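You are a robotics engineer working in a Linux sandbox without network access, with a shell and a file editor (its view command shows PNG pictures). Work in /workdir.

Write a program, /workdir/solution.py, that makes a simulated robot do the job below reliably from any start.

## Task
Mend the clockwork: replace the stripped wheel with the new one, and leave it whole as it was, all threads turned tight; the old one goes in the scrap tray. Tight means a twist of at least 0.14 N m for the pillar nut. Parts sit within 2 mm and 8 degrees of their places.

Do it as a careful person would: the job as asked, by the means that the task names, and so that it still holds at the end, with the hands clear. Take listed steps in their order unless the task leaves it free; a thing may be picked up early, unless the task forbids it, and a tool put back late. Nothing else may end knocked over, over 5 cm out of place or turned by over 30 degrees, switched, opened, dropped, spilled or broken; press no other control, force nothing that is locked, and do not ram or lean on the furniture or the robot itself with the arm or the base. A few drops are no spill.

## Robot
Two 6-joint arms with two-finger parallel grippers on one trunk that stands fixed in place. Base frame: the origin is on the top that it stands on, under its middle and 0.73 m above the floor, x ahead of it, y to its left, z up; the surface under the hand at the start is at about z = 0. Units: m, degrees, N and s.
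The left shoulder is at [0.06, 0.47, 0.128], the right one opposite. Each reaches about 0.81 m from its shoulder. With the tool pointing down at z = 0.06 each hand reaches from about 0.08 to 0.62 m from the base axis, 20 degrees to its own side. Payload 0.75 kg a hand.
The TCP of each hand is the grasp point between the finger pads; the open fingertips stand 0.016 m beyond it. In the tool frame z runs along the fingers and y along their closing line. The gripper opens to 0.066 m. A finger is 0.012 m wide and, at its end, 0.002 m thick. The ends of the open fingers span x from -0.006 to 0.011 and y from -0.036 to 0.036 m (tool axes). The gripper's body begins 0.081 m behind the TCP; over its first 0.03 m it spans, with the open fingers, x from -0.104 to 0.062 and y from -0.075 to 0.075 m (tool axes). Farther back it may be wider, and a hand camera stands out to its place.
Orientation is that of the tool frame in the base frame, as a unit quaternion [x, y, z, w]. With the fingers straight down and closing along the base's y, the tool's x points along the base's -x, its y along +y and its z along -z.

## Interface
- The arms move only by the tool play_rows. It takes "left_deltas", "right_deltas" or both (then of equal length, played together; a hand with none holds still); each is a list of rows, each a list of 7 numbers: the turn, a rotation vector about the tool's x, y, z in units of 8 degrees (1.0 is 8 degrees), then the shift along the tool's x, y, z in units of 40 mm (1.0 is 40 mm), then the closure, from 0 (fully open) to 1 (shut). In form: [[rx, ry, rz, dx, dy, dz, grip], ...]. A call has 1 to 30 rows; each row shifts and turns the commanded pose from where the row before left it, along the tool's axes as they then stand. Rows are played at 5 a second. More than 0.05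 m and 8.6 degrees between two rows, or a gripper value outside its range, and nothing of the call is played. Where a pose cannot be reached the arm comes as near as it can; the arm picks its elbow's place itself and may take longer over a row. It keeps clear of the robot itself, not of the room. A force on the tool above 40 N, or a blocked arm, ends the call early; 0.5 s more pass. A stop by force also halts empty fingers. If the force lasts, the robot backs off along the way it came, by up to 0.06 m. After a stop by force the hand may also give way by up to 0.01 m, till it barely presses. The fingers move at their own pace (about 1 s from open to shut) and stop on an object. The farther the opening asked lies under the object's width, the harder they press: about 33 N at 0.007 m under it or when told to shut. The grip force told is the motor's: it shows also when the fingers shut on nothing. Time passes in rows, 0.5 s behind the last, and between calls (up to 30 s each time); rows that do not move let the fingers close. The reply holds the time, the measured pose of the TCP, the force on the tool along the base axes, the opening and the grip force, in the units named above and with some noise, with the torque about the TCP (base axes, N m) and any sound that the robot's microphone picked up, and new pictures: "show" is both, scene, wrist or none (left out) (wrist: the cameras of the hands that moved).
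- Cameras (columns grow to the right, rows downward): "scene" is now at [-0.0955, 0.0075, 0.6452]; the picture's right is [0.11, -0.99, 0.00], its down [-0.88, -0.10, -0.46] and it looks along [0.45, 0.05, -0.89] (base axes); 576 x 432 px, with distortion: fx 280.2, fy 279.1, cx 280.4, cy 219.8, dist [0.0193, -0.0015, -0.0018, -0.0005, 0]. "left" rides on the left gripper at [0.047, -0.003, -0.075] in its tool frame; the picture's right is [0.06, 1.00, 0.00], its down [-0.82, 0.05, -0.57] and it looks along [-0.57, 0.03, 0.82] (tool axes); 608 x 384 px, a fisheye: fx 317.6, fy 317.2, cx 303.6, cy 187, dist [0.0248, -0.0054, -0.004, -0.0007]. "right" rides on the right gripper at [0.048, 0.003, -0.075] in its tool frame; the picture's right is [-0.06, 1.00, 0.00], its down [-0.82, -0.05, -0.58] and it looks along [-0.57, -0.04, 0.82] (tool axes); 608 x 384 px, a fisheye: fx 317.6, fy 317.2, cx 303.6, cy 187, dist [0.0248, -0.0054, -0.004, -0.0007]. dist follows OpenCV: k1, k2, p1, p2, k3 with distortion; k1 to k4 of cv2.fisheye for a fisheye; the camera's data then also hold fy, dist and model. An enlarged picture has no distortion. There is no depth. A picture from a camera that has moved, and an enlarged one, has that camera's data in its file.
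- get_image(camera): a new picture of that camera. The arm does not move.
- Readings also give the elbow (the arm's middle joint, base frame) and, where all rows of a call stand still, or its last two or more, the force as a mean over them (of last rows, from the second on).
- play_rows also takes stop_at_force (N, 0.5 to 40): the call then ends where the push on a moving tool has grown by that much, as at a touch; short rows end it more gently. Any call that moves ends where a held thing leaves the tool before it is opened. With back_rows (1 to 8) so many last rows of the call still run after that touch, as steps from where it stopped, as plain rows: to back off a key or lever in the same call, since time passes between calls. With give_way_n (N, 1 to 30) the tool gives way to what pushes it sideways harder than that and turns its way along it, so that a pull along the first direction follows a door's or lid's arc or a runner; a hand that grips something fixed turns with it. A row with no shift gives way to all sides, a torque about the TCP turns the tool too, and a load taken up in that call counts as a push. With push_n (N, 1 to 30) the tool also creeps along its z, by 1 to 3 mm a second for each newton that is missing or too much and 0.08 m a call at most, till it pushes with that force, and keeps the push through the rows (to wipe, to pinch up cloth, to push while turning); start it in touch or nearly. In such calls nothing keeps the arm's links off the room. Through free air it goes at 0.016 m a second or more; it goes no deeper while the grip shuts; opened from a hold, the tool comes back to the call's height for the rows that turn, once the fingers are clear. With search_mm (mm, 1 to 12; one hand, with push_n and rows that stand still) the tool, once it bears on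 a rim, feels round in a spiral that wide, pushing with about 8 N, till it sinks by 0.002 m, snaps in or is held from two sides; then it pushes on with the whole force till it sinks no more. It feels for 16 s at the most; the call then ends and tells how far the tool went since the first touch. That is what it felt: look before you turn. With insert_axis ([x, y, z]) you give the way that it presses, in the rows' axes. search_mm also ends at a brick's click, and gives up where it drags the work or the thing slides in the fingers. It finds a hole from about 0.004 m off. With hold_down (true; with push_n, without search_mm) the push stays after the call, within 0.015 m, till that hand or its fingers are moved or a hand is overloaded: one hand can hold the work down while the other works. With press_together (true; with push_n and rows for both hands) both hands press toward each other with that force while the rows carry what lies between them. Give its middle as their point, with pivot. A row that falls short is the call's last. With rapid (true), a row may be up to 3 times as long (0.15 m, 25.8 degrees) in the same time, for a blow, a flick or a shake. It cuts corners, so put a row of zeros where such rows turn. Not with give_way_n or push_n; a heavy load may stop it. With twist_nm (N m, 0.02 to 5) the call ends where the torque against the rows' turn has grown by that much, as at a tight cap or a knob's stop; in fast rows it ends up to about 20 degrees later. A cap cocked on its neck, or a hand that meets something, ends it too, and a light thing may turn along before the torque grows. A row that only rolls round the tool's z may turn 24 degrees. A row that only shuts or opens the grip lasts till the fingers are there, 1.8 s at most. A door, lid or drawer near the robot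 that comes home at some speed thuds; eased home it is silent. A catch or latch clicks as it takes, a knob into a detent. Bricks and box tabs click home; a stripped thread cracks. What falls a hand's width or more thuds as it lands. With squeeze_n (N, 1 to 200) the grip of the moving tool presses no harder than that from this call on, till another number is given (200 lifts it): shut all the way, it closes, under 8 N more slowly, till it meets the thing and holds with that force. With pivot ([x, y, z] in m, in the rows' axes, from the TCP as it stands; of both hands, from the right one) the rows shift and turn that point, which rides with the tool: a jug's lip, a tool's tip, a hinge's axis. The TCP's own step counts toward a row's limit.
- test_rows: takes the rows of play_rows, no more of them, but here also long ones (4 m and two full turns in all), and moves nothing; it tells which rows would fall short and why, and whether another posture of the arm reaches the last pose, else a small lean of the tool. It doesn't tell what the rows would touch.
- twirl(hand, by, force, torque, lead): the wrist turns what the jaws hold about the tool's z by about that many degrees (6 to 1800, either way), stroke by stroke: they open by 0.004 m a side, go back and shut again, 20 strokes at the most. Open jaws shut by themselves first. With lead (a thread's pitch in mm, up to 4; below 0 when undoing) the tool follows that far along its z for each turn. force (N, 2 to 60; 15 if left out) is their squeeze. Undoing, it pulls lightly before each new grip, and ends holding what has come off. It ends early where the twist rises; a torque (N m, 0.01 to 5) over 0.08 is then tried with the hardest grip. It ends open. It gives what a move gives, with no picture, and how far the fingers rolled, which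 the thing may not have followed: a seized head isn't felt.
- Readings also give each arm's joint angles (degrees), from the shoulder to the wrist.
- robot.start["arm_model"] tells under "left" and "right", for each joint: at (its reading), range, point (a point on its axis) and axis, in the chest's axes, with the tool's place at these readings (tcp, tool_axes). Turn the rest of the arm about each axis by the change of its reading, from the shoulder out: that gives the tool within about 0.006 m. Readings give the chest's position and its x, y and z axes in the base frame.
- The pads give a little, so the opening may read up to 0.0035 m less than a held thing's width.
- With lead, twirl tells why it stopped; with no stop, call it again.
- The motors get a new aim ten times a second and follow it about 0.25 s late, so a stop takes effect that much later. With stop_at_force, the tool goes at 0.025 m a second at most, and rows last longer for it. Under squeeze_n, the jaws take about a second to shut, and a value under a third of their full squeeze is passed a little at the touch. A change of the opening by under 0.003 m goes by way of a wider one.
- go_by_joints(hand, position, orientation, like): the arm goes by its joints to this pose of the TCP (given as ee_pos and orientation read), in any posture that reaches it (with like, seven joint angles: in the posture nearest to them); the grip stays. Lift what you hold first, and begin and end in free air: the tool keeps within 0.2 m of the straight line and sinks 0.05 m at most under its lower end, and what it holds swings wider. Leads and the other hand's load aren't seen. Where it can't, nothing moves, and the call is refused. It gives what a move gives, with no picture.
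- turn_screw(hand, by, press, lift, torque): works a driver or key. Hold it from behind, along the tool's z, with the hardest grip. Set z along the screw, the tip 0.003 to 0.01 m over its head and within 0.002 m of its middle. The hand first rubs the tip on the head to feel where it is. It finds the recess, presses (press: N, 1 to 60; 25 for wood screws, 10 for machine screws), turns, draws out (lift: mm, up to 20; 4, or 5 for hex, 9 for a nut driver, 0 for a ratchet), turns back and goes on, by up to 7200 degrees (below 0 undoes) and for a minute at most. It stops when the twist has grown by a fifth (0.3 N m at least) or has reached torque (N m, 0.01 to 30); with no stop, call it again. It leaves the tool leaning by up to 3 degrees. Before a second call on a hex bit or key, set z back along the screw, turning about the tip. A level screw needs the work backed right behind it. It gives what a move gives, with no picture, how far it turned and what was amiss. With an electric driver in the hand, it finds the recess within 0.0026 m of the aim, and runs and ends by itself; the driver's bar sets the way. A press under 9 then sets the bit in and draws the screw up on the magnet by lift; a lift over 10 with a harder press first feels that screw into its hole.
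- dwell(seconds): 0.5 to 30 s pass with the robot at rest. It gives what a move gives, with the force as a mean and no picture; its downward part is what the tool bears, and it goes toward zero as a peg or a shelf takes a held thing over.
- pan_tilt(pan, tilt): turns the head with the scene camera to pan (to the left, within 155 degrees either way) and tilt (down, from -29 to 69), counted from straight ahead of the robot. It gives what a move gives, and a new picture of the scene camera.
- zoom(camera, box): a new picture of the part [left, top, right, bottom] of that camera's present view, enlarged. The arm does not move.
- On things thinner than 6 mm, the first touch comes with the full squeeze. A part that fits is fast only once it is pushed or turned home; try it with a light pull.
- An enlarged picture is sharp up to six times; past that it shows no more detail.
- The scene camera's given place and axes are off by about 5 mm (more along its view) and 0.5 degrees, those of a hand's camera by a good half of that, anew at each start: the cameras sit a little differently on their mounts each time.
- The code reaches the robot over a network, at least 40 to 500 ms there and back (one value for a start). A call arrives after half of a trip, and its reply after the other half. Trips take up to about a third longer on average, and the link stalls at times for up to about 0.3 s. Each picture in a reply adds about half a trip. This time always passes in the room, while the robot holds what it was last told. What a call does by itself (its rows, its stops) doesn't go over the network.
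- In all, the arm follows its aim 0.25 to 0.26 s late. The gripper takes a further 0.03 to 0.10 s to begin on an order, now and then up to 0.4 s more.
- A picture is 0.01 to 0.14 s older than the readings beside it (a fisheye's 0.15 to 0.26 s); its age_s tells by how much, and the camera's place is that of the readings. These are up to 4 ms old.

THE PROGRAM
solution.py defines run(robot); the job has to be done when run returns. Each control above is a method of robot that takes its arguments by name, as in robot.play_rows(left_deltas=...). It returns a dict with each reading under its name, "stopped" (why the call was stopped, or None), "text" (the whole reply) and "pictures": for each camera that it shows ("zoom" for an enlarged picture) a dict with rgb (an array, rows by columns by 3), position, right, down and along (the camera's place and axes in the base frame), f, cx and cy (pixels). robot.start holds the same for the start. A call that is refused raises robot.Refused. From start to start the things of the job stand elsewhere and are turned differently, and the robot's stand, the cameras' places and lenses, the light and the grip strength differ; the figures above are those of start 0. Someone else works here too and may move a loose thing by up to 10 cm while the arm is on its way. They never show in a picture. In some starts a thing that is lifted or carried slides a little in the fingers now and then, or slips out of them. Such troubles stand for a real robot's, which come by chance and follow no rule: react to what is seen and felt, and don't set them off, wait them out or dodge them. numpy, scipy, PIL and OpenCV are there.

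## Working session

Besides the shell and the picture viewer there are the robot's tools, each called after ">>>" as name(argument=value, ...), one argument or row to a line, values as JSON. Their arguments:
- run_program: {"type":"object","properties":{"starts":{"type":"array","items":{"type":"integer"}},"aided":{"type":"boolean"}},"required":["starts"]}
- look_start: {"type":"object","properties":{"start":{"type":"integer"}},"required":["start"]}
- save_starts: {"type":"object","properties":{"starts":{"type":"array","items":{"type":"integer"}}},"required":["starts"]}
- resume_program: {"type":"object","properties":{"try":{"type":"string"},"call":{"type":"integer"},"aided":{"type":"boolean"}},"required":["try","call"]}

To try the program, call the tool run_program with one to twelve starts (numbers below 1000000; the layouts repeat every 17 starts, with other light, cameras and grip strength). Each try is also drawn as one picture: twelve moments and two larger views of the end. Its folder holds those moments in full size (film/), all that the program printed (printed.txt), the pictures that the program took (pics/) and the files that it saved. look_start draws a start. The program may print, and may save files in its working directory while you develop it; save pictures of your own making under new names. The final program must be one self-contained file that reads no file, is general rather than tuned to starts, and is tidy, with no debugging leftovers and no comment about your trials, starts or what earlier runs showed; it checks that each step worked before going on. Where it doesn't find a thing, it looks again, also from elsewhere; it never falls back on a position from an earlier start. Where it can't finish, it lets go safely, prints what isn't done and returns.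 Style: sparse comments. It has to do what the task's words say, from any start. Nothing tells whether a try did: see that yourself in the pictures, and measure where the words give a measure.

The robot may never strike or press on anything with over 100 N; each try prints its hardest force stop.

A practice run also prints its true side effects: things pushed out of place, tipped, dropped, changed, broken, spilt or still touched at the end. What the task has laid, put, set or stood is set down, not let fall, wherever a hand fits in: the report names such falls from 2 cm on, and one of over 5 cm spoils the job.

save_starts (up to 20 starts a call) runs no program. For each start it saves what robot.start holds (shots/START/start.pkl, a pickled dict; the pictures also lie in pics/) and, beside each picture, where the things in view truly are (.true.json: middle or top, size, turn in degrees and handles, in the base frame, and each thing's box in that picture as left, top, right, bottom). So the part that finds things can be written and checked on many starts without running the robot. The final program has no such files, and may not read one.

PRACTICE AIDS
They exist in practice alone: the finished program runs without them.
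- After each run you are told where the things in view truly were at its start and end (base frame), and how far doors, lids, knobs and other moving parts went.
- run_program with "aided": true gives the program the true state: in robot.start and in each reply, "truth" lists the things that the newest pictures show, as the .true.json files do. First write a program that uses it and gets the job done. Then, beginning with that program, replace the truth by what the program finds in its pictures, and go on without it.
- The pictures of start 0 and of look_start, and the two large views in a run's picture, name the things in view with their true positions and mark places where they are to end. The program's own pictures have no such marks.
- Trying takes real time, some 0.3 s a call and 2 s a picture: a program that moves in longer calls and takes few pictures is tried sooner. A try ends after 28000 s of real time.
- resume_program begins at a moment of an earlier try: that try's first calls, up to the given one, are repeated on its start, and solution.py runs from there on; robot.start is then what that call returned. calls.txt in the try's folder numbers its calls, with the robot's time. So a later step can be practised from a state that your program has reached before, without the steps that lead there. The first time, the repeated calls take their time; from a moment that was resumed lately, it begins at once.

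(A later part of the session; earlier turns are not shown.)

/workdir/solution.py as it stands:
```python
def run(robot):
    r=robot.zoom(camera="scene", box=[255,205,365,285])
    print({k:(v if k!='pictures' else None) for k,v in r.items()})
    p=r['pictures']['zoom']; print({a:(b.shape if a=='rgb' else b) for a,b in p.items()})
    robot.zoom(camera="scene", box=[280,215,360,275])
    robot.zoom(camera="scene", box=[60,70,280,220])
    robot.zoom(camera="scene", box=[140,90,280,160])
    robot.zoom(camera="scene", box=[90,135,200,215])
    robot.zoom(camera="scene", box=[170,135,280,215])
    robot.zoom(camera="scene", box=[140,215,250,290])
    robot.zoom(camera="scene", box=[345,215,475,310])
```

```bash
cd /workdir && ls -R runs/002_start0; cat runs/002_start0/calls.txt; python3 -c "
from PIL import Image
import glob
fs=sorted(glob.glob('runs/002_start0/pics/*zoom*.png'))
print(fs)
ims=[Image.open(f) for f in fs]
print([i.size for i in ims])
def sheet(ims,name):
    W=Image.new('RGB',(1152,900))
    for i,im in enumerate(ims): W.paste(im,((i%2)*576,(i//2)*450))
    W.save(name)
sheet([ims[0],ims[1],ims[6],ims[7]],'pics/a.png')
sheet(ims[2:6],'pics/b.png')
"
```

```text
runs/002_start0:
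calls.txt
film
film.png
pics
printed.txt
solution.py

runs/002_start0/film:
00_0s.png
01_0s.png
02_0s.png
03_0s.png
04_0s.png
05_0s.png
06_2s.png
07_2s.png
08_2s.png
09_2s.png
10_2s.png
11_2s.png

runs/002_start0/pics:
000_left.json
000_left.png
000_right.json
000_right.png
000_scene.json
000_scene.png
001_zoom.json
001_zoom.png
002_zoom.json
002_zoom.png
003_zoom.json
003_zoom.png
004_zoom.json
004_zoom.png
005_zoom.json
005_zoom.png
006_zoom.json
006_zoom.png
007_zoom.json
007_zoom.png
008_zoom.json
008_zoom.png
1 0.1 s zoom
2 0.4 s zoom
3 0.6 s zoom
4 0.8 s zoom
5 1.0 s zoom
6 1.3 s zoom
7 1.5 s zoom
8 1.7 s zoom
['runs/002_start0/pics/001_zoom.png', 'runs/002_start0/pics/002_zoom.png', 'runs/002_start0/pics/003_zoom.png', 'runs/002_start0/pics/004_zoom.png', 'runs/002_start0/pics/005_zoom.png', 'runs/002_start0/pics/006_zoom.png', 'runs/002_start0/pics/007_zoom.png', 'runs/002_start0/pics/008_zoom.png']
[(576, 435), (576, 435), (576, 435), (576, 435), (576, 435), (576, 435), (576, 435), (576, 435)]
```

View /workdir/pics/a.png

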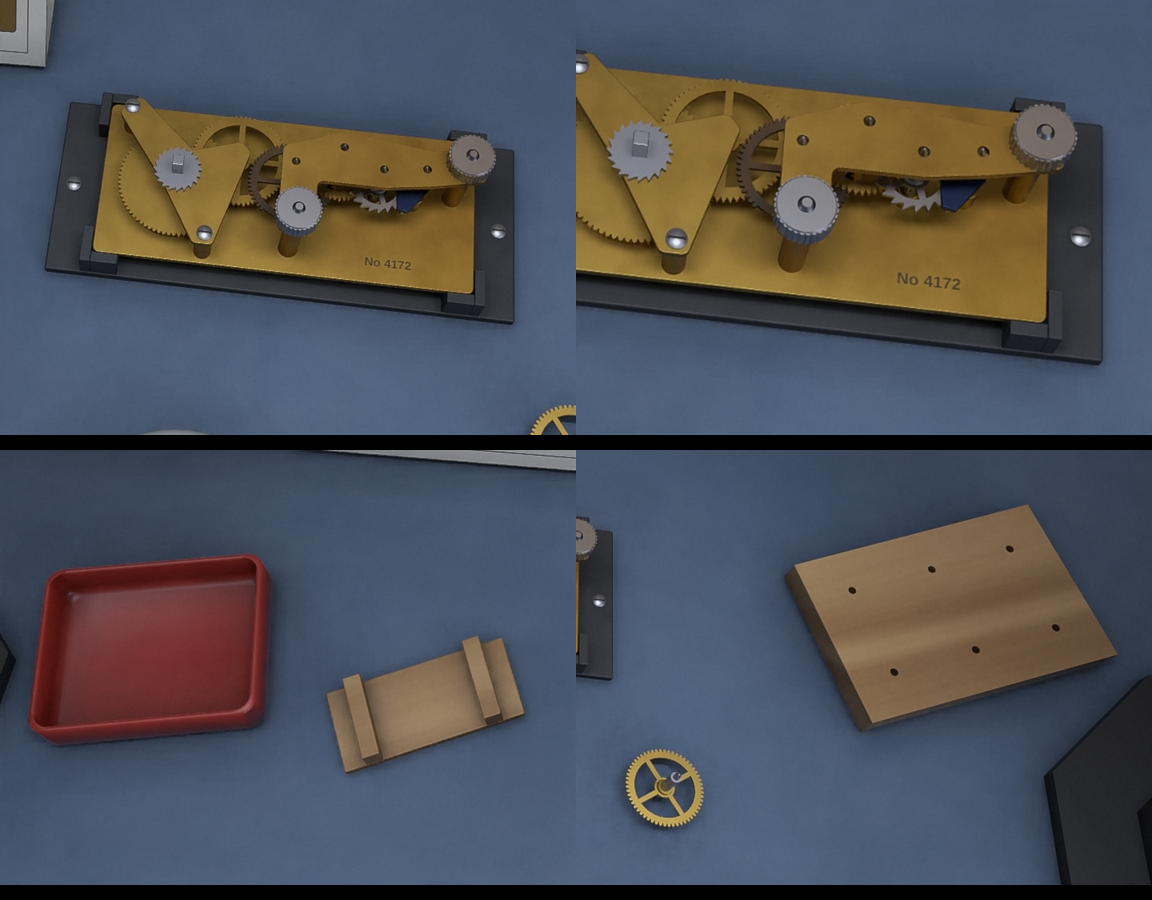

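View /workdir/pics/b.png

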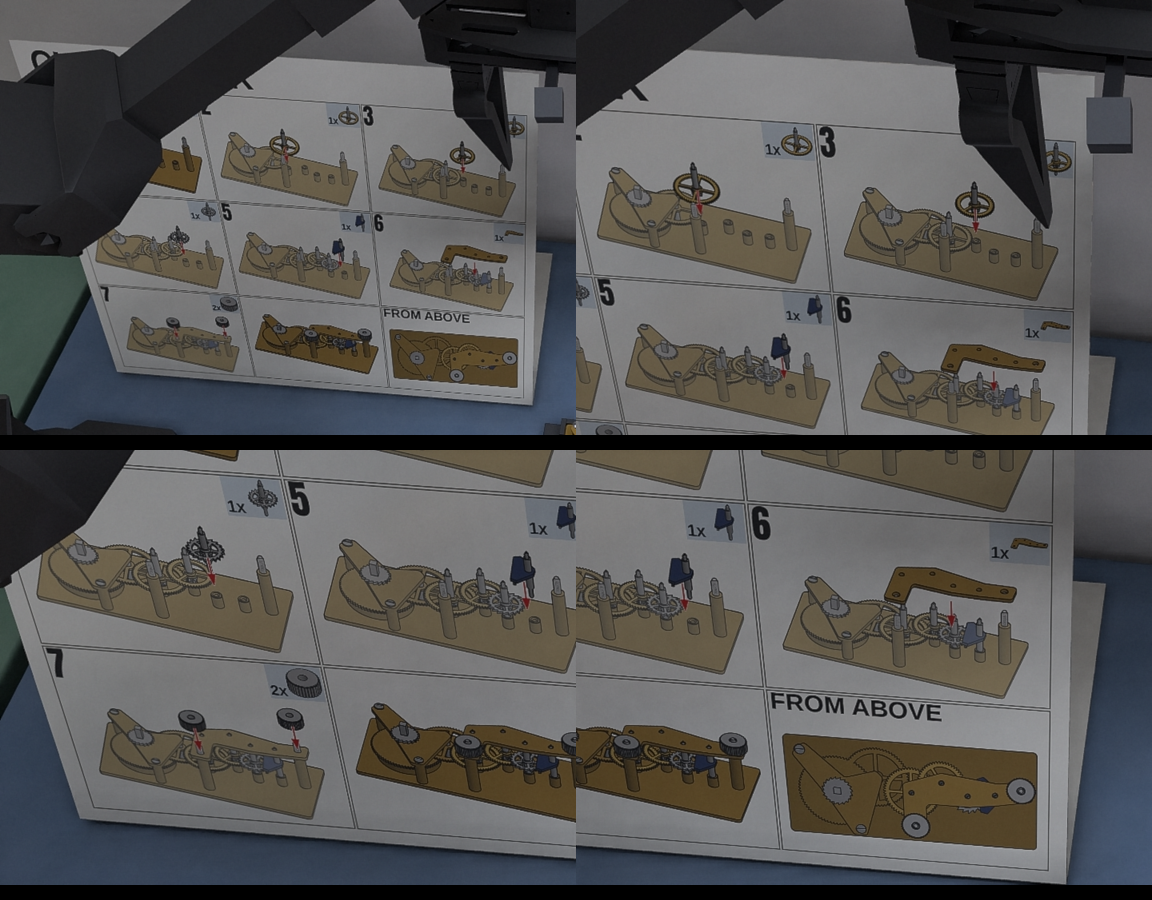

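View /workdir/runs/002_start0/film.png

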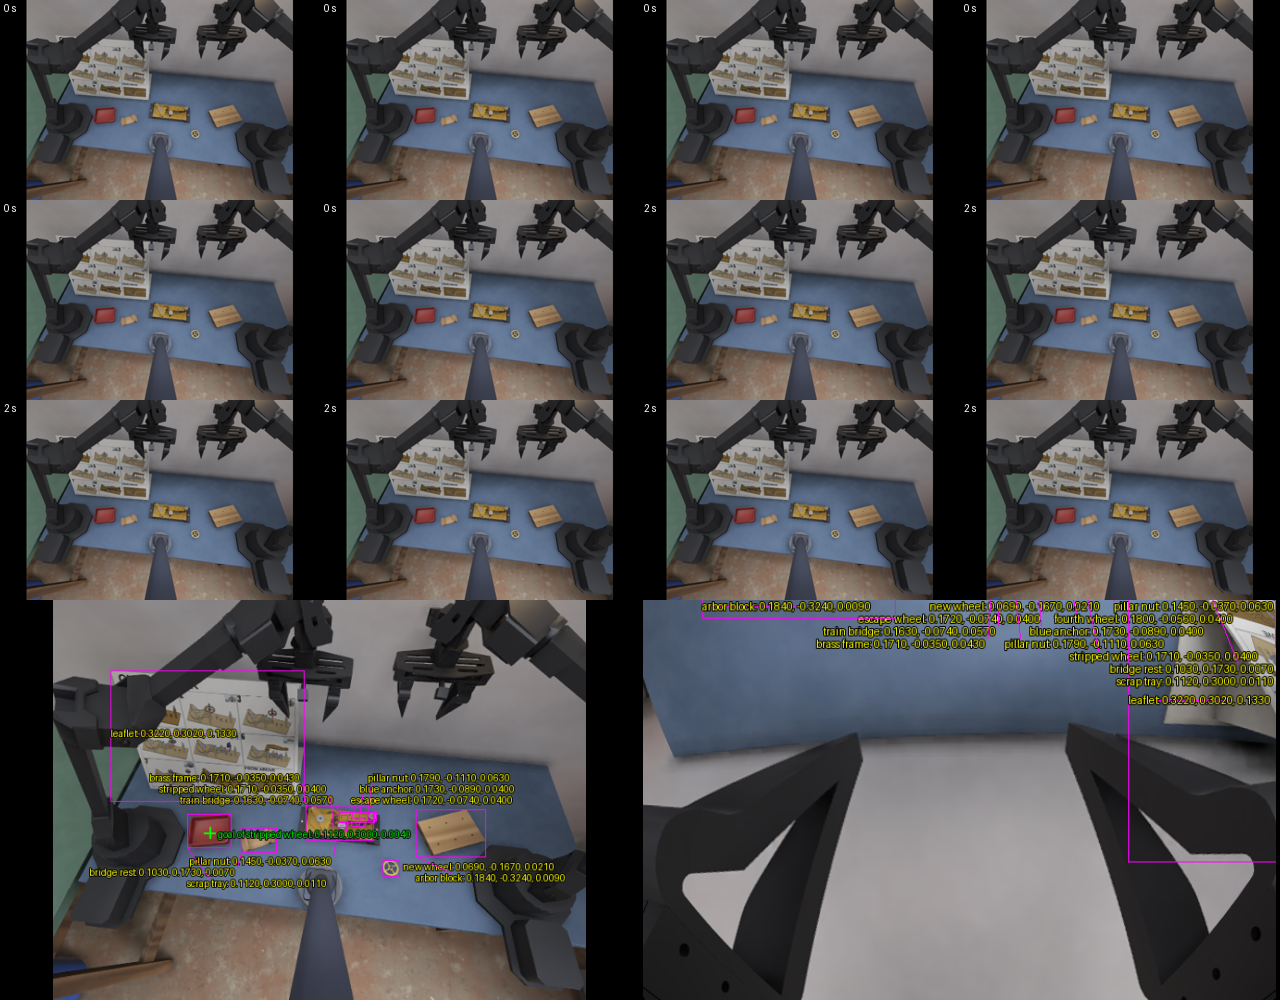

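View /workdir/pics/all.png

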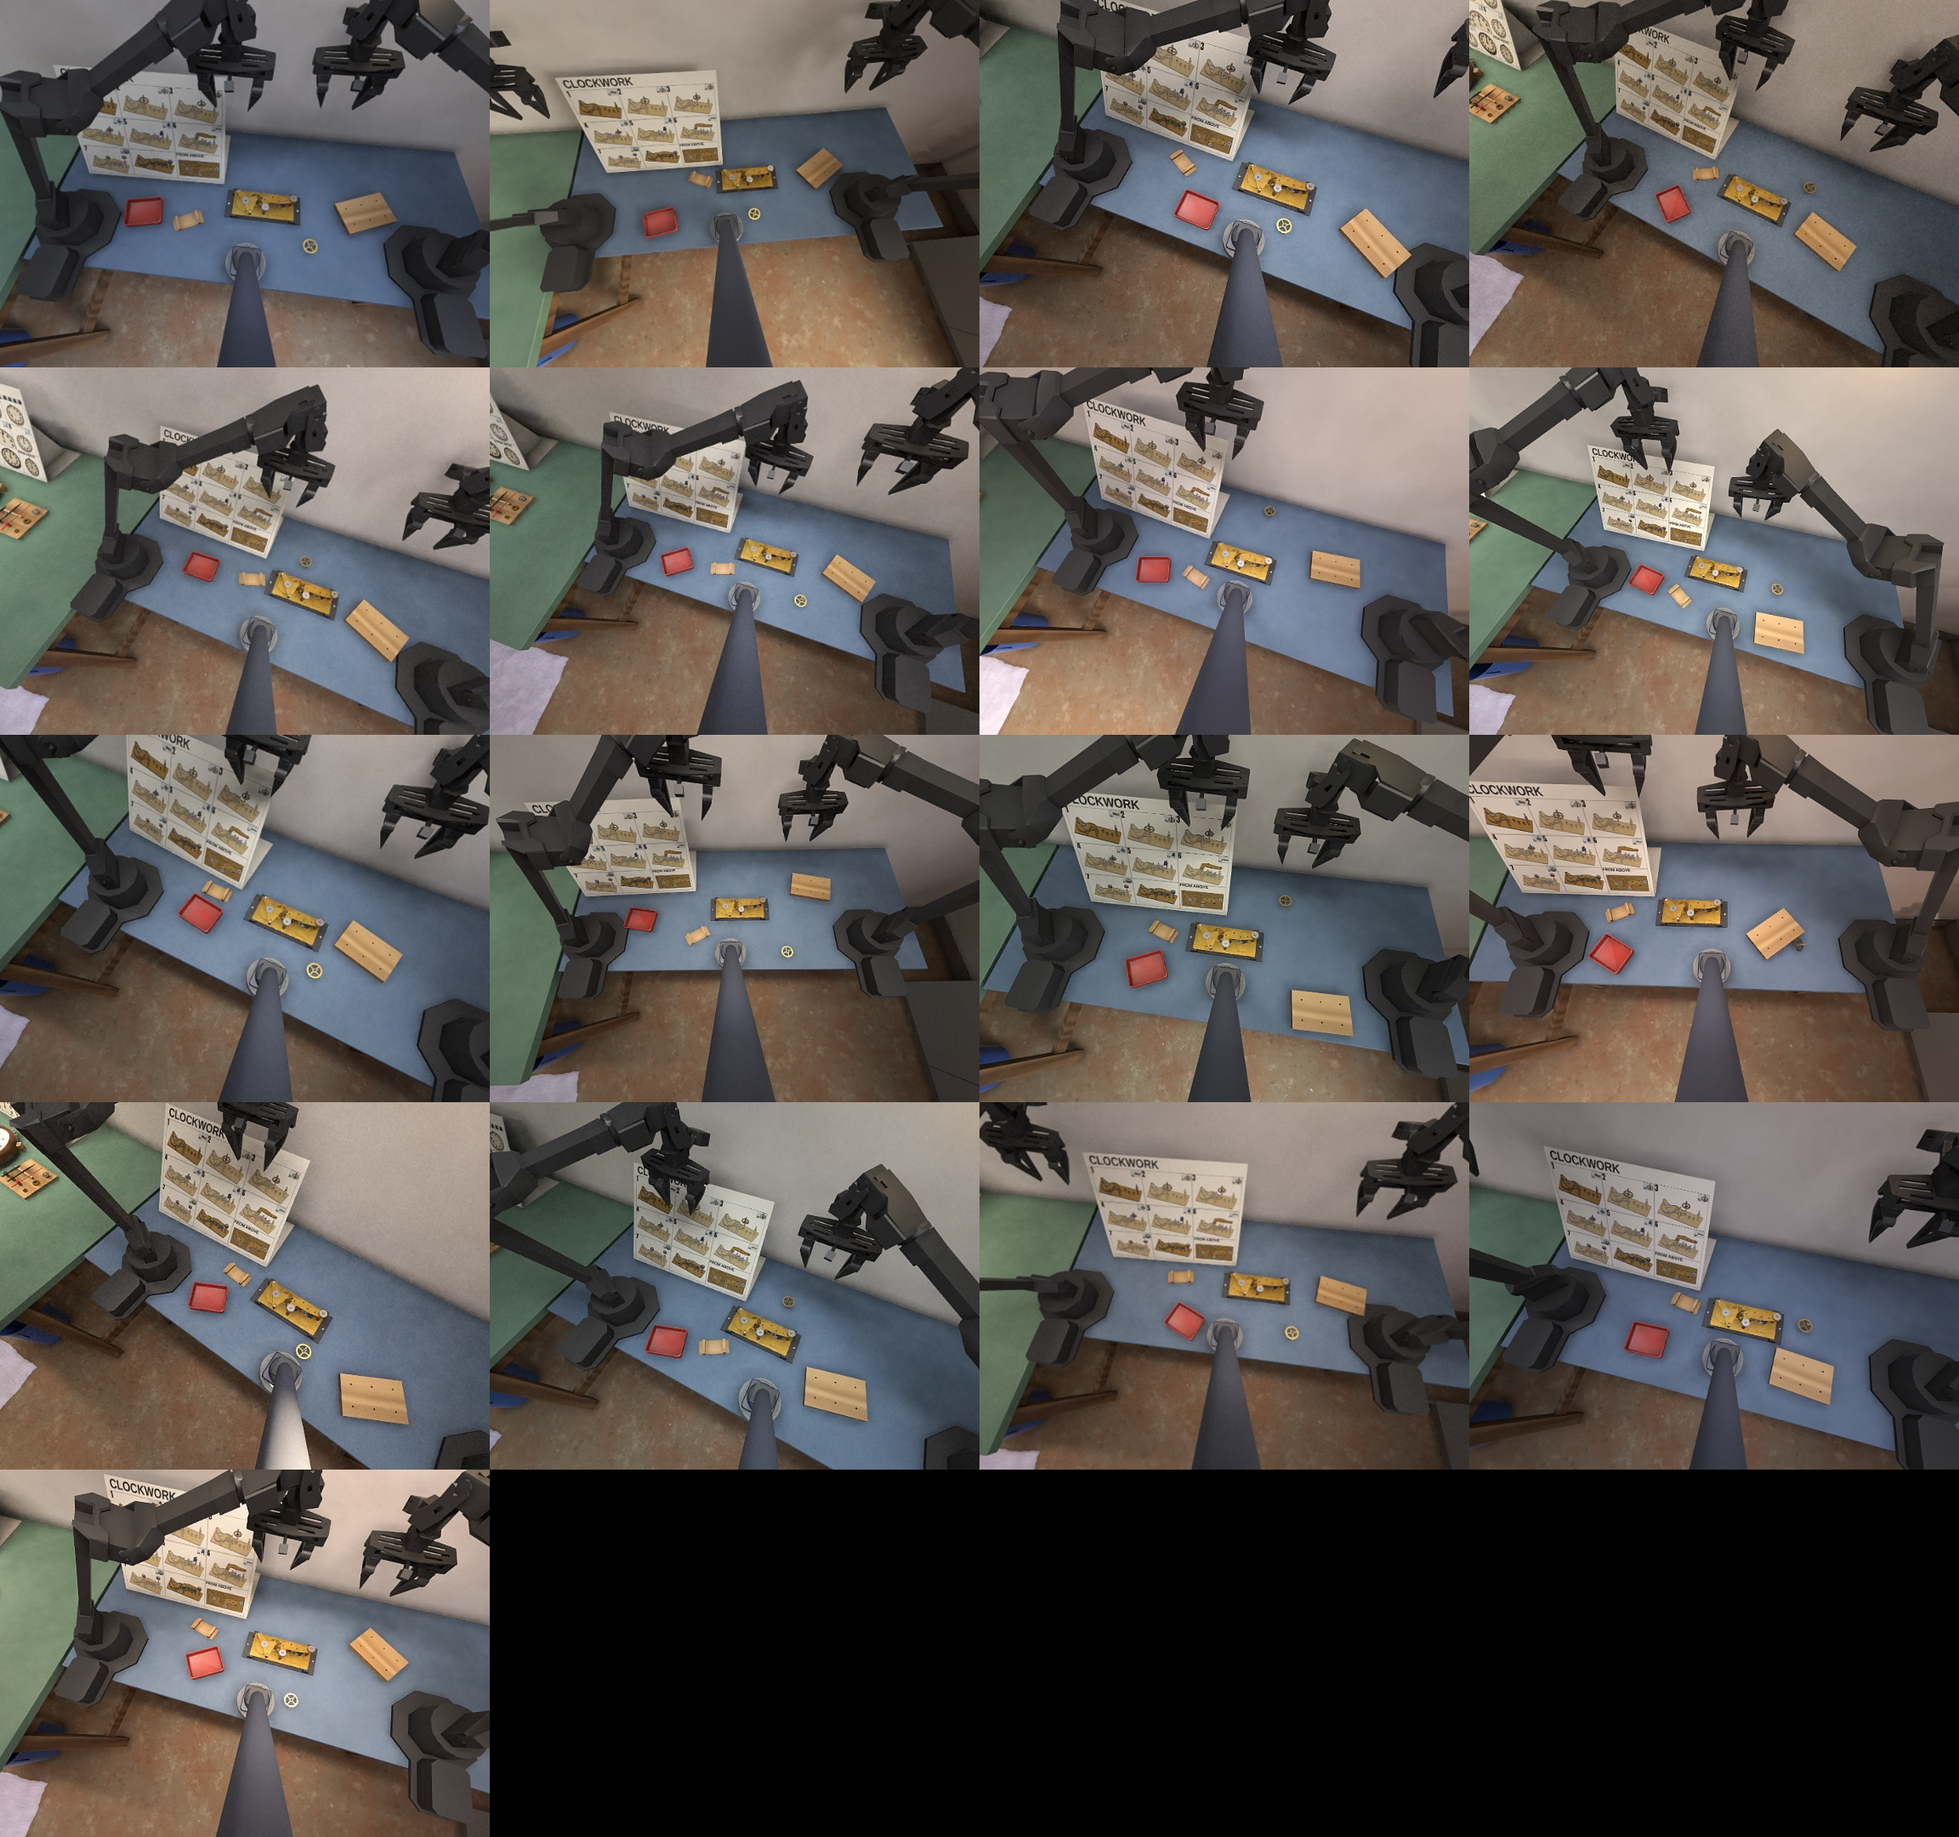

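```bash
mkdir -p /workdir/dev && cd /workdir && cat > dev/base0.py <<'E'
import numpy as np, os, time, pickle
from scipy.spatial.transform import Rotation as Rot
np.set_printoptions(precision=4, suppress=True, linewidth=200)
DOWN=np.diag([-1.,1,-1])
def Rz(a): return Rot.from_euler('z',a,degrees=True).as_matrix()
def Ry(a): return Rot.from_euler('y',a,degrees=True).as_matrix()
def Rx(a): return Rot.from_euler('x',a,degrees=True).as_matrix()
class Arm:
    def __init__(s,robot,name):
        s.robot=robot; s.name=name; s.take(robot.start); s.pc=s.p.copy(); s.Rc=s.R.copy(); s.grip=0.
    def take(s,r):
        s.r=r; n=s.name
        s.p=np.array(r[n+'_ee_pos']); s.R=Rot.from_quat(r[n+'_orientation']).as_matrix()
        s.f=np.array(r[n+'_ft_force']); s.q=np.array(r[n+'_joint angles']); s.gap=r[n+'_finger_gap']
    def rows(s,p,R,step=0.03,ang=8.,hold=0):
        rv=Rot.from_matrix(s.Rc.T@R).as_rotvec()
        n=int(max(1,np.ceil(np.linalg.norm(p-s.pc)/step),np.ceil(np.degrees(np.linalg.norm(rv))/ang)))
        out=[];Rk=s.Rc
        for i in range(n):
            d=Rk.T@((p-s.pc)/n)
            out.append([*(np.degrees(rv)/n/8),*(d/0.04),s.grip]); Rk=Rk@Rot.from_rotvec(rv/n).as_matrix()
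        out+=[[0,0,0,0,0,0,s.grip]]*hold
        return [[float(x) for x in r] for r in out]
    def go(s,p,R=None,step=0.03,hold=0,**k):
        p=np.array(p,float); R=s.Rc if R is None else R
        rows=s.rows(p,R,step,hold=hold)
        for i in range(0,len(rows),30):
            s.take(s.robot.play_rows(**{s.name+'_deltas':rows[i:i+30]},**k))
        s.pc=p; s.Rc=R
        return s.r
    def say(s,tag=''):
        print(tag,'t',s.r['time'],'cmd',s.pc,'err mm',(s.p-s.pc)*1e3,'rot',np.round(np.degrees(Rot.from_matrix(s.R@s.Rc.T).as_rotvec()),2),'F',s.f,s.r['stopped'])
E
cat dev/base0.py > solution.py; cat >> solution.py <<'E'
def run(robot):
    print(os.getcwd(), [m for m in dir(robot) if not m.startswith('_')])
    a=Arm(robot,'right')
    for i in range(3):
        a.go(a.pc); a.say('zero')
    r=a.go([0.19,-0.074,0.15],DOWN,show='both'); a.say('above'); print(r['text'])
    for i in range(3):
        a.go(a.pc); a.say('zero')
    a.go([0.19,-0.074,0.105],DOWN,show='wrist'); a.say('low')
    robot.zoom(camera='right',box=[150,0,450,190])
    for ax in range(3):
        for sg in (1,-1):
            for i in range(6):
                d=np.zeros(3); d[ax]=sg*0.001
                a.go(a.pc+d); a.say('step')
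    # side views
    a.go([0.17,-0.074,0.15],DOWN)
    R=Rz(90)@DOWN
    a.go([0.17,-0.074,0.15],R,show='wrist'); a.say(); print(a.q)
    R=Rz(175)@DOWN
    a.go([0.17,-0.074,0.15],R,show='wrist'); a.say(); print(a.q)
    R=Rz(175)@DOWN@Ry(-40)
    a.go([0.25,-0.065,0.10],R,show='both'); a.say(); print(a.q)
    robot.zoom(camera='right',box=[180,0,430,160])
    R=Rz(175)@DOWN@Ry(-25)
    a.go([0.25,-0.065,0.05],R,show='both'); a.say(); print(a.q)
    robot.zoom(camera='right',box=[180,130,430,290])
E
```

```text
(no output)
```

>>> run_program(
  starts=[0],
)

```text
start 0: the program ran to its end; ended at 50 s after 52 calls; force stops 0; side effects: none; picture: runs/003_start0/film.png
truly, at the start (base frame, m): new wheel middle [0.069, -0.167, 0.021], turned 124.0 degrees; fourth wheel middle [0.18, -0.056, 0.04], turned -90.0 degrees; escape wheel middle [0.172, -0.074, 0.04], turned -90.0 degrees; blue anchor middle [0.173, -0.089, 0.04], turned -90.0 degrees; train bridge middle [0.163, -0.074, 0.057], turned -90.0 degrees; pillar nut middle [0.145, -0.037, 0.063], turned -90.0 degrees; pillar nut middle [0.179, -0.111, 0.063], turned -90.0 degrees; stripped wheel middle [0.171, -0.035, 0.04], turned -90.0 degrees; scrap tray top [0.112, 0.3, 0.004], turned -78.0 degrees; brass frame middle [0.171, -0.035, 0.043], turned -90.0 degrees; leaflet middle [0.322, 0.302, 0.133], turned -88.0 degrees; arbor block middle [0.184, -0.324, 0.009], turned -68.0 degrees; bridge rest middle [0.103, 0.173, 0.007], turned -64.0 degrees; scrap tray middle [0.112, 0.3, 0.011], turned -78.0 degrees
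truly, at the end (base frame, m): new wheel middle [0.069, -0.167, 0.021], turned 124.0 degrees; fourth wheel middle [0.18, -0.056, 0.04], turned -90.0 degrees; escape wheel middle [0.172, -0.074, 0.04], turned -90.0 degrees; blue anchor middle [0.173, -0.089, 0.04], turned -90.0 degrees; train bridge middle [0.163, -0.074, 0.057], turned -90.0 degrees; pillar nut middle [0.145, -0.037, 0.063], turned -90.0 degrees; pillar nut middle [0.179, -0.111, 0.063], turned -90.0 degrees; stripped wheel middle [0.171, -0.035, 0.04], turned -90.0 degrees; scrap tray top [0.112, 0.3, 0.004], turned -78.0 degrees; brass frame middle [0.171, -0.035, 0.043], turned -90.0 degrees; arbor block middle [0.184, -0.324, 0.009], turned -68.0 degrees; bridge rest middle [0.103, 0.173, 0.007], turned -64.0 degrees; leaflet middle [0.322, 0.302, 0.133], turned -88.0 degrees; scrap tray middle [0.112, 0.3, 0.011], turned -78.0 degrees
4.5 -0.4] None
step t 25.9 cmd [ 0.19  -0.07   0.105] err mm [ 2.5 -0.1 -0.9] rot [-0.34 -0.23  0.11] F [1.4 1.5 1.2] None
step t 26.7 cmd [ 0.19  -0.071  0.105] err mm [ 2.5  1.  -1.3] rot [-0.34 -0.46  0.11] F [-0.1  3.   1.3] None
step t 27.6 cmd [ 0.19  -0.072  0.105] err mm [ 2.3  1.4 -1.5] rot [-0.34 -0.34  0.11] F [0.7 4.8 2.2] None
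step t 28.4 cmd [ 0.19  -0.073  0.105] err mm [ 2.4  2.2 -2.4] rot [-0.34 -0.34  0.11] F [2.2 5.4 0.3] None
step t 29.3 cmd [ 0.19  -0.074  0.105] err mm [ 1.7  1.8 -3.8] rot [-0.69 -0.23  0.11] F [1.2 6.6 1. ] None
step t 30.1 cmd [ 0.19  -0.074  0.106] err mm [ 1.7  1.8 -4.8] rot [-0.69 -0.23  0.11] F [ 2.2  4.8 -0.7] None
step t 31.0 cmd [ 0.19  -0.074  0.107] err mm [ 1.5  0.9 -5.7] rot [-0.8  -0.23  0.11] F [ 3.5  7.8 -1.3] None
step t 31.8 cmd [ 0.19  -0.074  0.108] err mm [ 1.4  0.6 -6.6] rot [-0.92 -0.23  0.11] F [ 2.4  6.3 -1.6] None
step t 32.7 cmd [ 0.19  -0.074  0.109] err mm [ 1.4  0.1 -7.3] rot [-1.03 -0.11  0.11] F [ 0.9  5.3 -2.2] None
step t 33.5 cmd [ 0.19  -0.074  0.11 ] err mm [ 1.  -0.9 -6.6] rot [-1.15 -0.11  0.11] F [ 2.   5.4 -2.8] None
step t 34.4 cmd [ 0.19  -0.074  0.111] err mm [ 0.8 -1.4 -7. ] rot [-1.26 -0.11  0.11] F [ 2.1  5.1 -2.5] None
step t 35.2 cmd [ 0.19  -0.074  0.11 ] err mm [ 0.8 -1.4 -5.7] rot [-1.15 -0.11  0.11] F [ 1.2  4.8 -2.2] None
step t 36.1 cmd [ 0.19  -0.074  0.109] err mm [ 1.  -0.9 -4.6] rot [-1.03 -0.11  0.11] F [1.9 5.8 0.2] None
step t 36.9 cmd [ 0.19  -0.074  0.108] err mm [ 1.1 -0.6 -3.5] rot [-0.92 -0.23  0.11] F [ 1.7  4.6 -0.5] None
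step t 37.8 cmd [ 0.19  -0.074  0.107] err mm [ 1.3  0.1 -2.5] rot [-0.69 -0.23  0.11] F [2.7 3.4 0.8] None
step t 38.7 cmd [ 0.19  -0.074  0.106] err mm [ 1.6  1.1 -1.5] rot [-0.34 -0.34  0.11] F [1.7 4.4 0.8] None
step t 39.5 cmd [ 0.19  -0.074  0.105] err mm [ 1.5  0.9 -1.5] rot [-0.34 -0.34  0.11] F [1.9 4.8 0.9] None
 t 43.6 cmd [ 0.17  -0.074  0.15 ] err mm [ 0.8 -2.  -7.2] rot [-0.97 -0.32 -0.81] F [ 0.1  2.2 -1.3] None
[ 74.6  11.9   0.   91.   -0.6  78.1 -14.6]
 t 46.5 cmd [ 0.17  -0.074  0.15 ] err mm [ 0.9 -1.2 -5.2] rot [-0.93 -0.3  -0.39] F [ 0.   1.  -2.5] None
[  74.6   11.9    0.    90.6   -0.6   78.3 -100. ]
 t 48.5 cmd [ 0.25  -0.065  0.1  ] err mm [1.3 0.7 1.1] rot [-0.53 -0.68 -0.06] F [-6.2 -6.2  0.1] None
[  51.2   34.6    0.    71.9   31.8   96.9 -126.3]
 t 49.9 cmd [ 0.25  -0.065  0.05 ] err mm [ 1.4 -0.7 -7.6] rot [-0.68  0.71  0.22] F [ 5.   8.6 -3.1] None
[  55.2   33.     0.    81.6   22.    80.2 -126.5]
```

```bash
cd /workdir && head -55 runs/003_start0/printed.txt | cut -c1-260; ls runs/003_start0/pics/*.png; cat > dev/sheet.py <<'E'
import sys,glob
from PIL import Image, ImageDraw
def sheet(fs,out,cols=2,scale=1.0):
    ims=[Image.open(f).convert('RGB') if isinstance(f,str) else Image.fromarray(f) for f in fs]
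    ims=[i.resize((int(i.width*scale),int(i.height*scale)),Image.LANCZOS) if scale!=1 else i for i in ims]
    w=max(i.width for i in ims);h=max(i.height for i in ims)
    cols=min(cols,len(ims))
    W=Image.new('RGB',(w*cols,h*((len(ims)+cols-1)//cols)))
    d=ImageDraw.Draw(W)
    for k,i in enumerate(ims):
        W.paste(i,((k%cols)*w,(k//cols)*h))
        if isinstance(fs[k],str): d.text(((k%cols)*w+3,(k//cols)*h+3),fs[k].split('/')[-1][:-4],fill=(255,0,255))
    W.save(out)
if __name__=='__main__':
    sheet(sys.argv[4:],sys.argv[1],int(sys.argv[2]),float(sys.argv[3]))
E
python3 dev/sheet.py pics/a.png 3 1 $(ls runs/003_start0/pics/*.png | grep -v 000_ | grep -v scene)
```

```text
/workdir/runs/003_start0 ['Refused', 'start']
zero t 0.8 cmd [ 0.3144 -0.1619  0.2833] err mm [0. 0. 0.] rot [0. 0. 0.] F [-0.6 -0.7 -0.2] None
zero t 1.6 cmd [ 0.3144 -0.1619  0.2833] err mm [0.1 0.  0. ] rot [0. 0. 0.] F [-0.6  0.4 -0.1] None
zero t 2.5 cmd [ 0.3144 -0.1619  0.2833] err mm [0.1 0.1 0. ] rot [ 0.   -0.11  0.  ] F [-0.5 -0.5 -0.1] None
above t 4.5 cmd [ 0.19  -0.074  0.15 ] err mm [ 1.7 -2.3  6.9] rot [ 0.23 -0.34  0.34] F [1.5 0.3 3. ] None
time: 4.5
left_ee_pos: [0.2799, 0.0715, 0.292]
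left_orientation: [0.004, 1.0, 0.01, -0.007]
left_ft_force: [-0.9, 1.2, -2.0]
left_wrist_torque: [-0.08, -0.06, 0.05]
left_finger_gap: 0.0659
left_grip_force: 0.0
left_joint angles: [61.0, 25.9, 0.0, 40.6, 0.2, 114.9, 60.7]
left_elbow: [0.149, 0.3078, 0.3721]
right_ee_pos: [0.1917, -0.0763, 0.1569]
right_orientation: [-0.003, 1.0, 0.002, 0.003]
right_ft_force: [1.5, 0.3, 3.0]
right_wrist_torque: [-0.04, 0.03, 0.1]
right_finger_gap: 0.0659
right_grip_force: 0.1
right_joint angles: [71.7, 11.6, 0.0, 88.7, -0.3, 79.4, 71.3]
right_elbow: [0.097, -0.357, 0.4101]
right joints allow a turn about the tool's z of: [100.0, -240.0]
chest position: [0.0, -0.0, 0.128]
chest axes: [[1.0, 0.0, 0.0], [0.0, 1.0, 0.0], [0.0, 0.0, 1.0]]
head pan, tilt: [6.5, 62.8]
zero t 5.6 cmd [ 0.19  -0.074  0.15 ] err mm [ 1.8 -2.2  6.4] rot [ 0.23 -0.46  0.34] F [ 0.3 -0.1  2.3] None
zero t 6.4 cmd [ 0.19  -0.074  0.15 ] err mm [ 1.7 -2.4  6.3] rot [ 0.23 -0.46  0.34] F [-0.6 -0.3  2.1] None
zero t 7.3 cmd [ 0.19  -0.074  0.15 ] err mm [ 1.6 -2.5  6.2] rot [ 0.23 -0.46  0.34] F [0.6 0.4 2.6] None
low t 8.4 cmd [ 0.19  -0.074  0.105] err mm [3.2 1.  7. ] rot [ 0.23 -0.46  0.11] F [ 0.5 -0.4  2.5] None
step t 9.6 cmd [ 0.191 -0.074  0.105] err mm [2.2 1.2 5.2] rot [ 0.23 -0.46  0.11] F [0.6 0.5 2.4] None
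step t 10.4 cmd [ 0.192 -0.074  0.105] err mm [1.  0.7 4.2] rot [ 0.11 -0.46  0.11] F [0.2 1.3 1.8] None
step t 11.3 cmd [ 0.193 -0.074  0.105] err mm [0.  0.6 3.8] rot [ 0.11 -0.46  0.11] F [-1.2 -0.6  2.1] None
step t 12.2 cmd [ 0.194 -0.074  0.105] err mm [0.  0.4 3.3] rot [ 0.   -0.46  0.  ] F [-1.5 -2.7  2. ] None
step t 13.0 cmd [ 0.195 -0.074  0.105] err mm [-0.5  0.1  3.1] rot [ 0.   -0.46  0.  ] F [-0.7 -2.   1.3] None
step t 13.8 cmd [ 0.196 -0.074  0.105] err mm [-0.3 -0.2  1.8] rot [-0.23 -0.34  0.  ] F [-3.  -4.8  0. ] None
step t 14.7 cmd [ 0.195 -0.074  0.105] err mm [ 1.  -0.2  1.7] rot [-0.23 -0.34  0.  ] F [0.2 0.3 1.9] None
step t 15.6 cmd [ 0.194 -0.074  0.105] err mm [ 2.  -0.2  1.6] rot [-0.23 -0.34  0.  ] F [0.1 1.1 1.3] None
step t 16.4 cmd [ 0.193 -0.074  0.105] err mm [ 2.9 -0.2  1.5] rot [-0.23 -0.34  0.  ] F [2.2 1.3 1.1] None
step t 17.2 cmd [ 0.192 -0.074  0.105] err mm [ 3.3 -0.1  1.5] rot [-0.23 -0.34  0.11] F [1.1 0.7 0.7] None
step t 18.1 cmd [ 0.191 -0.074  0.105] err mm [2.7 0.2 1.3] rot [-0.23 -0.34  0.11] F [2.1 3.4 1.4] None
step t 18.9 cmd [ 0.19  -0.074  0.105] err mm [3.6 0.1 1.2] rot [-0.23 -0.34  0.11] F [2.  2.9 1.2] None
step t 19.8 cmd [ 0.19  -0.073  0.105] err mm [ 3.5 -1.   1.1] rot [-0.23 -0.34  0.11] F [1.8 2.1 1.5] None
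step t 20.7 cmd [ 0.19  -0.072  0.105] err mm [ 2.8 -1.3  0.7] rot [-0.11 -0.34  0.11] F [0.9 1.3 2.1] None
step t 21.6 cmd [ 0.19  -0.071  0.105] err mm [ 2.7 -2.3  0.6] rot [-0.11 -0.34  0.11] F [-0.9 -4.4 -0.1] None
step t 22.5 cmd [ 0.19  -0.07   0.105] err mm [ 2.2 -2.4 -0.4] rot [-0.34 -0.34  0.11] F [-2.  -9.2 -0.5] None
step t 23.4 cmd [ 0.19  -0.069  0.105] err mm [ 2.2 -3.2 -0.4] rot [-0.34 -0.34  0.11] F [-2.1 -7.6 -1.4] None
step t 24.2 cmd [ 0.19  -0.068  0.105] err mm [ 2.5 -2.2 -0.8] rot [-0.34 -0.23  0.11] F [-2.  -7.5 -0.3] None
step t 25.0 cmd [ 0.19  -0.069  0.105] err mm [ 2.5 -1.1 -0.9] rot [-0.34 -0.23  0.11] F [-1.1 -4.5 -0.4] None
step t 25.9 cmd [ 0.19  -0.07   0.105] err mm [ 2.5 -0.1 -0.9] rot [-0.34 -0.23  0.11] F [1.4 1.5 1.2] None
step t 26.7 cmd [ 0.19  -0.071  0.105] err mm [ 2.5  1.  -1.3] rot [-0.34 -0.46  0.11] F [-0.1  3.   1.3] None
step t 27.6 cmd [ 0.19  -0.072  0.105] err mm [ 2.3  1.4 -1.5] rot [-0.34 -0.34  0.11] F [0.7 4.8 2.2] None
step t 28.4 cmd [ 0.19  -0.073  0.105] err mm [ 2.4  2.2 -2.4] rot [-0.34 -0.34  0.11] F [2.2 5.4 0.3] None
step t 29.3 cmd [ 0.19  -0.074  0.105] err mm [ 1.7  1.8 -3.8] rot [-0.69 -0.23  0.11] F [1.2 6.6 1. ] None
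step t 30.1 cmd [ 0.19  -0.074  0.106] err mm [ 1.7  1.8 -4.8] rot [-0.69 -0.23  0.11] F [ 2.2  4.8 -0.7] None
runs/003_start0/pics/000_left.png
runs/003_start0/pics/000_right.png
runs/003_start0/pics/000_scene.png
runs/003_start0/pics/004_right.png
runs/003_start0/pics/004_scene.png
runs/003_start0/pics/008_right.png
runs/003_start0/pics/009_zoom.png
runs/003_start0/pics/054_right.png
runs/003_start0/pics/055_right.png
runs/003_start0/pics/057_right.png
runs/003_start0/pics/057_scene.png
runs/003_start0/pics/058_zoom.png
runs/003_start0/pics/059_right.png
runs/003_start0/pics/059_scene.png
runs/003_start0/pics/060_zoom.png
```

View /workdir/pics/a.png

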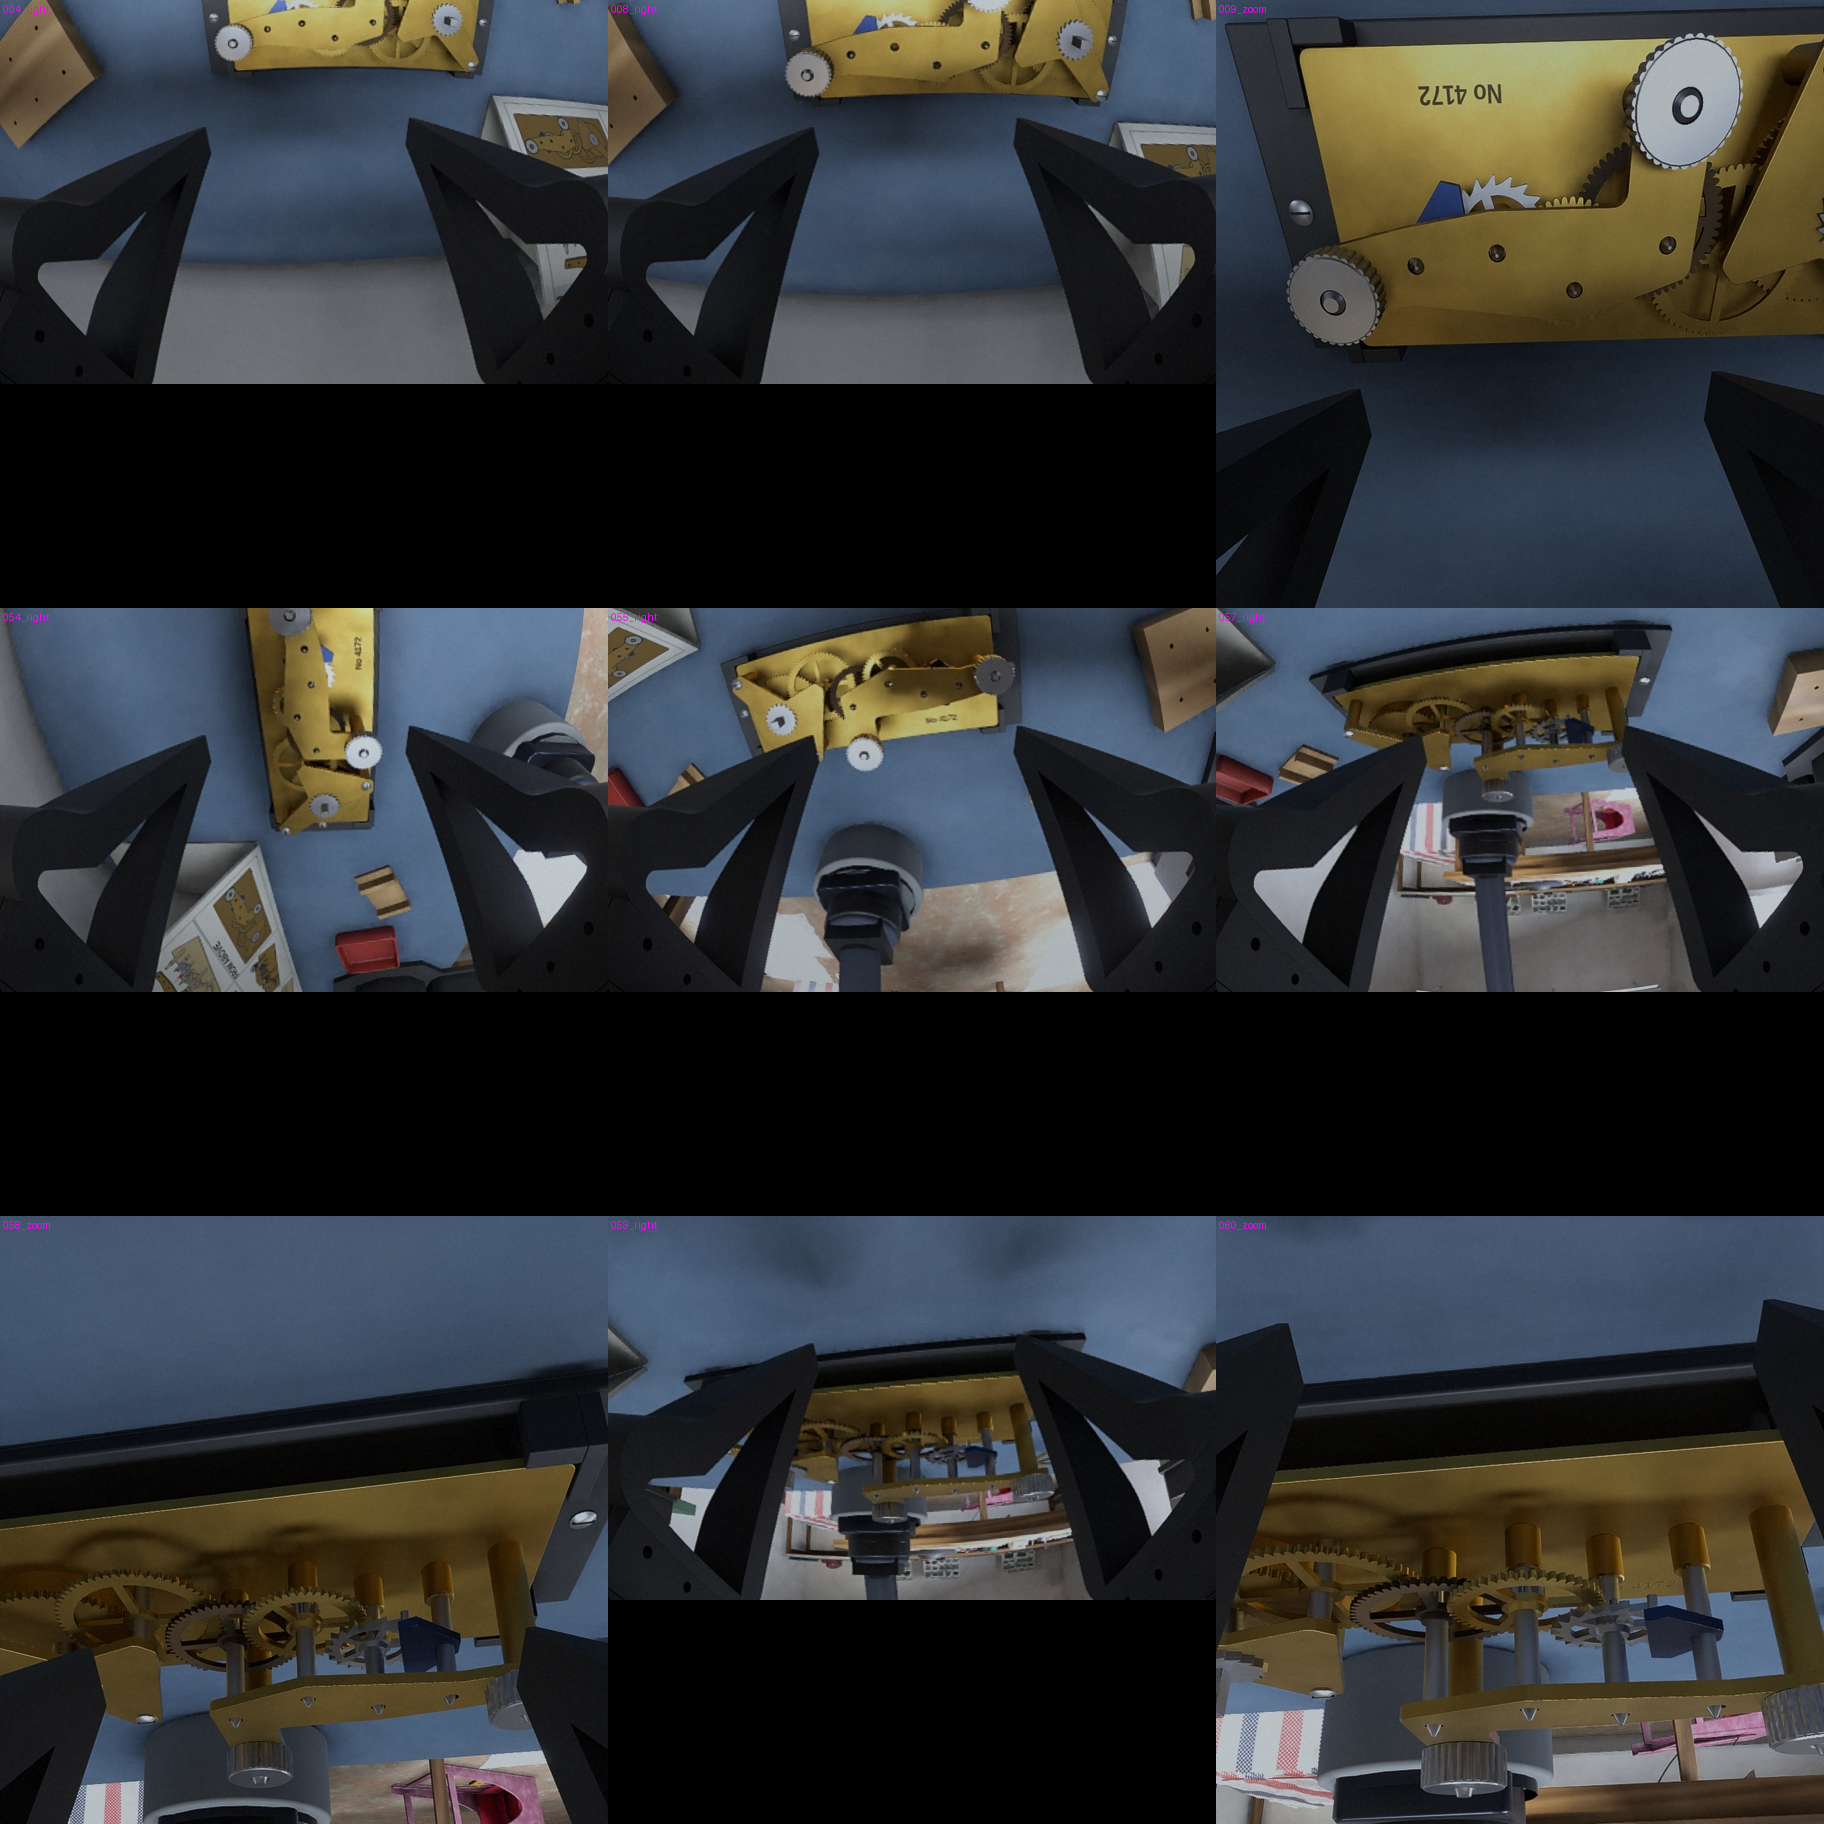

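```bash
cd /workdir && cat runs/003_start0/pics/060_zoom.json; echo; cat runs/003_start0/pics/059_right.json; echo; cat runs/003_start0/pics/009_zoom.json; echo; cat runs/003_start0/pics/008_right.json; tail -5 runs/003_start0/calls.txt; cat dev/base0.py > solution.py; cat >> solution.py <<'E'
def run(robot):
    t=time.time()
    print(robot.zoom(camera='right',box=[235,190,335,290])['text'],time.time()-t)
    print(robot.zoom(camera='right',box=[310,185,410,285])['text'],time.time()-t)
    try:
        print(robot.zoom(camera='right',box=[200,-100,400,100])['text'],time.time()-t)
    except Exception as e: print(e)
    print(robot.zoom(camera='right',box=[100,0,500,60])['text'],time.time()-t)
    r=robot.dwell(seconds=0.5); print(r['text'],time.time()-t)
    print(r.keys())
    r=robot.test_rows(right_deltas=[[0,0,0,0,0,-2,0]]); print(r,time.time()-t)
E
```

```text
{"position": [0.3272, -0.0746, 0.0891], "right": [-0.1399, -0.9894, 0.0391], "down": [-0.4876, 0.1033, 0.8669], "along": [-0.8617, 0.1022, -0.4969], "f": 709.5, "cx": 300.0, "cy": 246.1, "age_s": 0.187}
{"position": [0.3268, -0.0742, 0.0889], "right": [-0.1375, -0.9898, 0.0392], "down": [-0.4816, 0.1014, 0.8705], "along": [-0.8656, 0.1008, -0.4906], "f": 317.6, "cx": 303.6, "cy": 187.0, "fy": 317.2, "dist": [0.0248, -0.0054, -0.004, -0.0007], "model": "fisheye", "age_s": 0.187}
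{"position": [0.1455, -0.07, 0.1851], "right": [0.0583, 0.9983, 0.0026], "down": [0.8116, -0.049, 0.5822], "along": [0.5813, -0.0318, -0.8131], "f": 525.0, "cx": 312.5, "cy": 491.6, "age_s": 0.191}
{"position": [0.1456, -0.0702, 0.186], "right": [0.0582, 0.9983, 0.0019], "down": [0.8116, -0.0484, 0.5822], "along": [0.5813, -0.0324, -0.8131], "f": 317.6, "cx": 303.6, "cy": 187.0, "fy": 317.2, "dist": [0.0248, -0.0054, -0.004, -0.0007], "model": "fisheye", "age_s": 0.197}48 46.5 s play_rows
49 48.5 s play_rows
50 48.7 s zoom
51 49.9 s play_rows
52 50.2 s zoom
```

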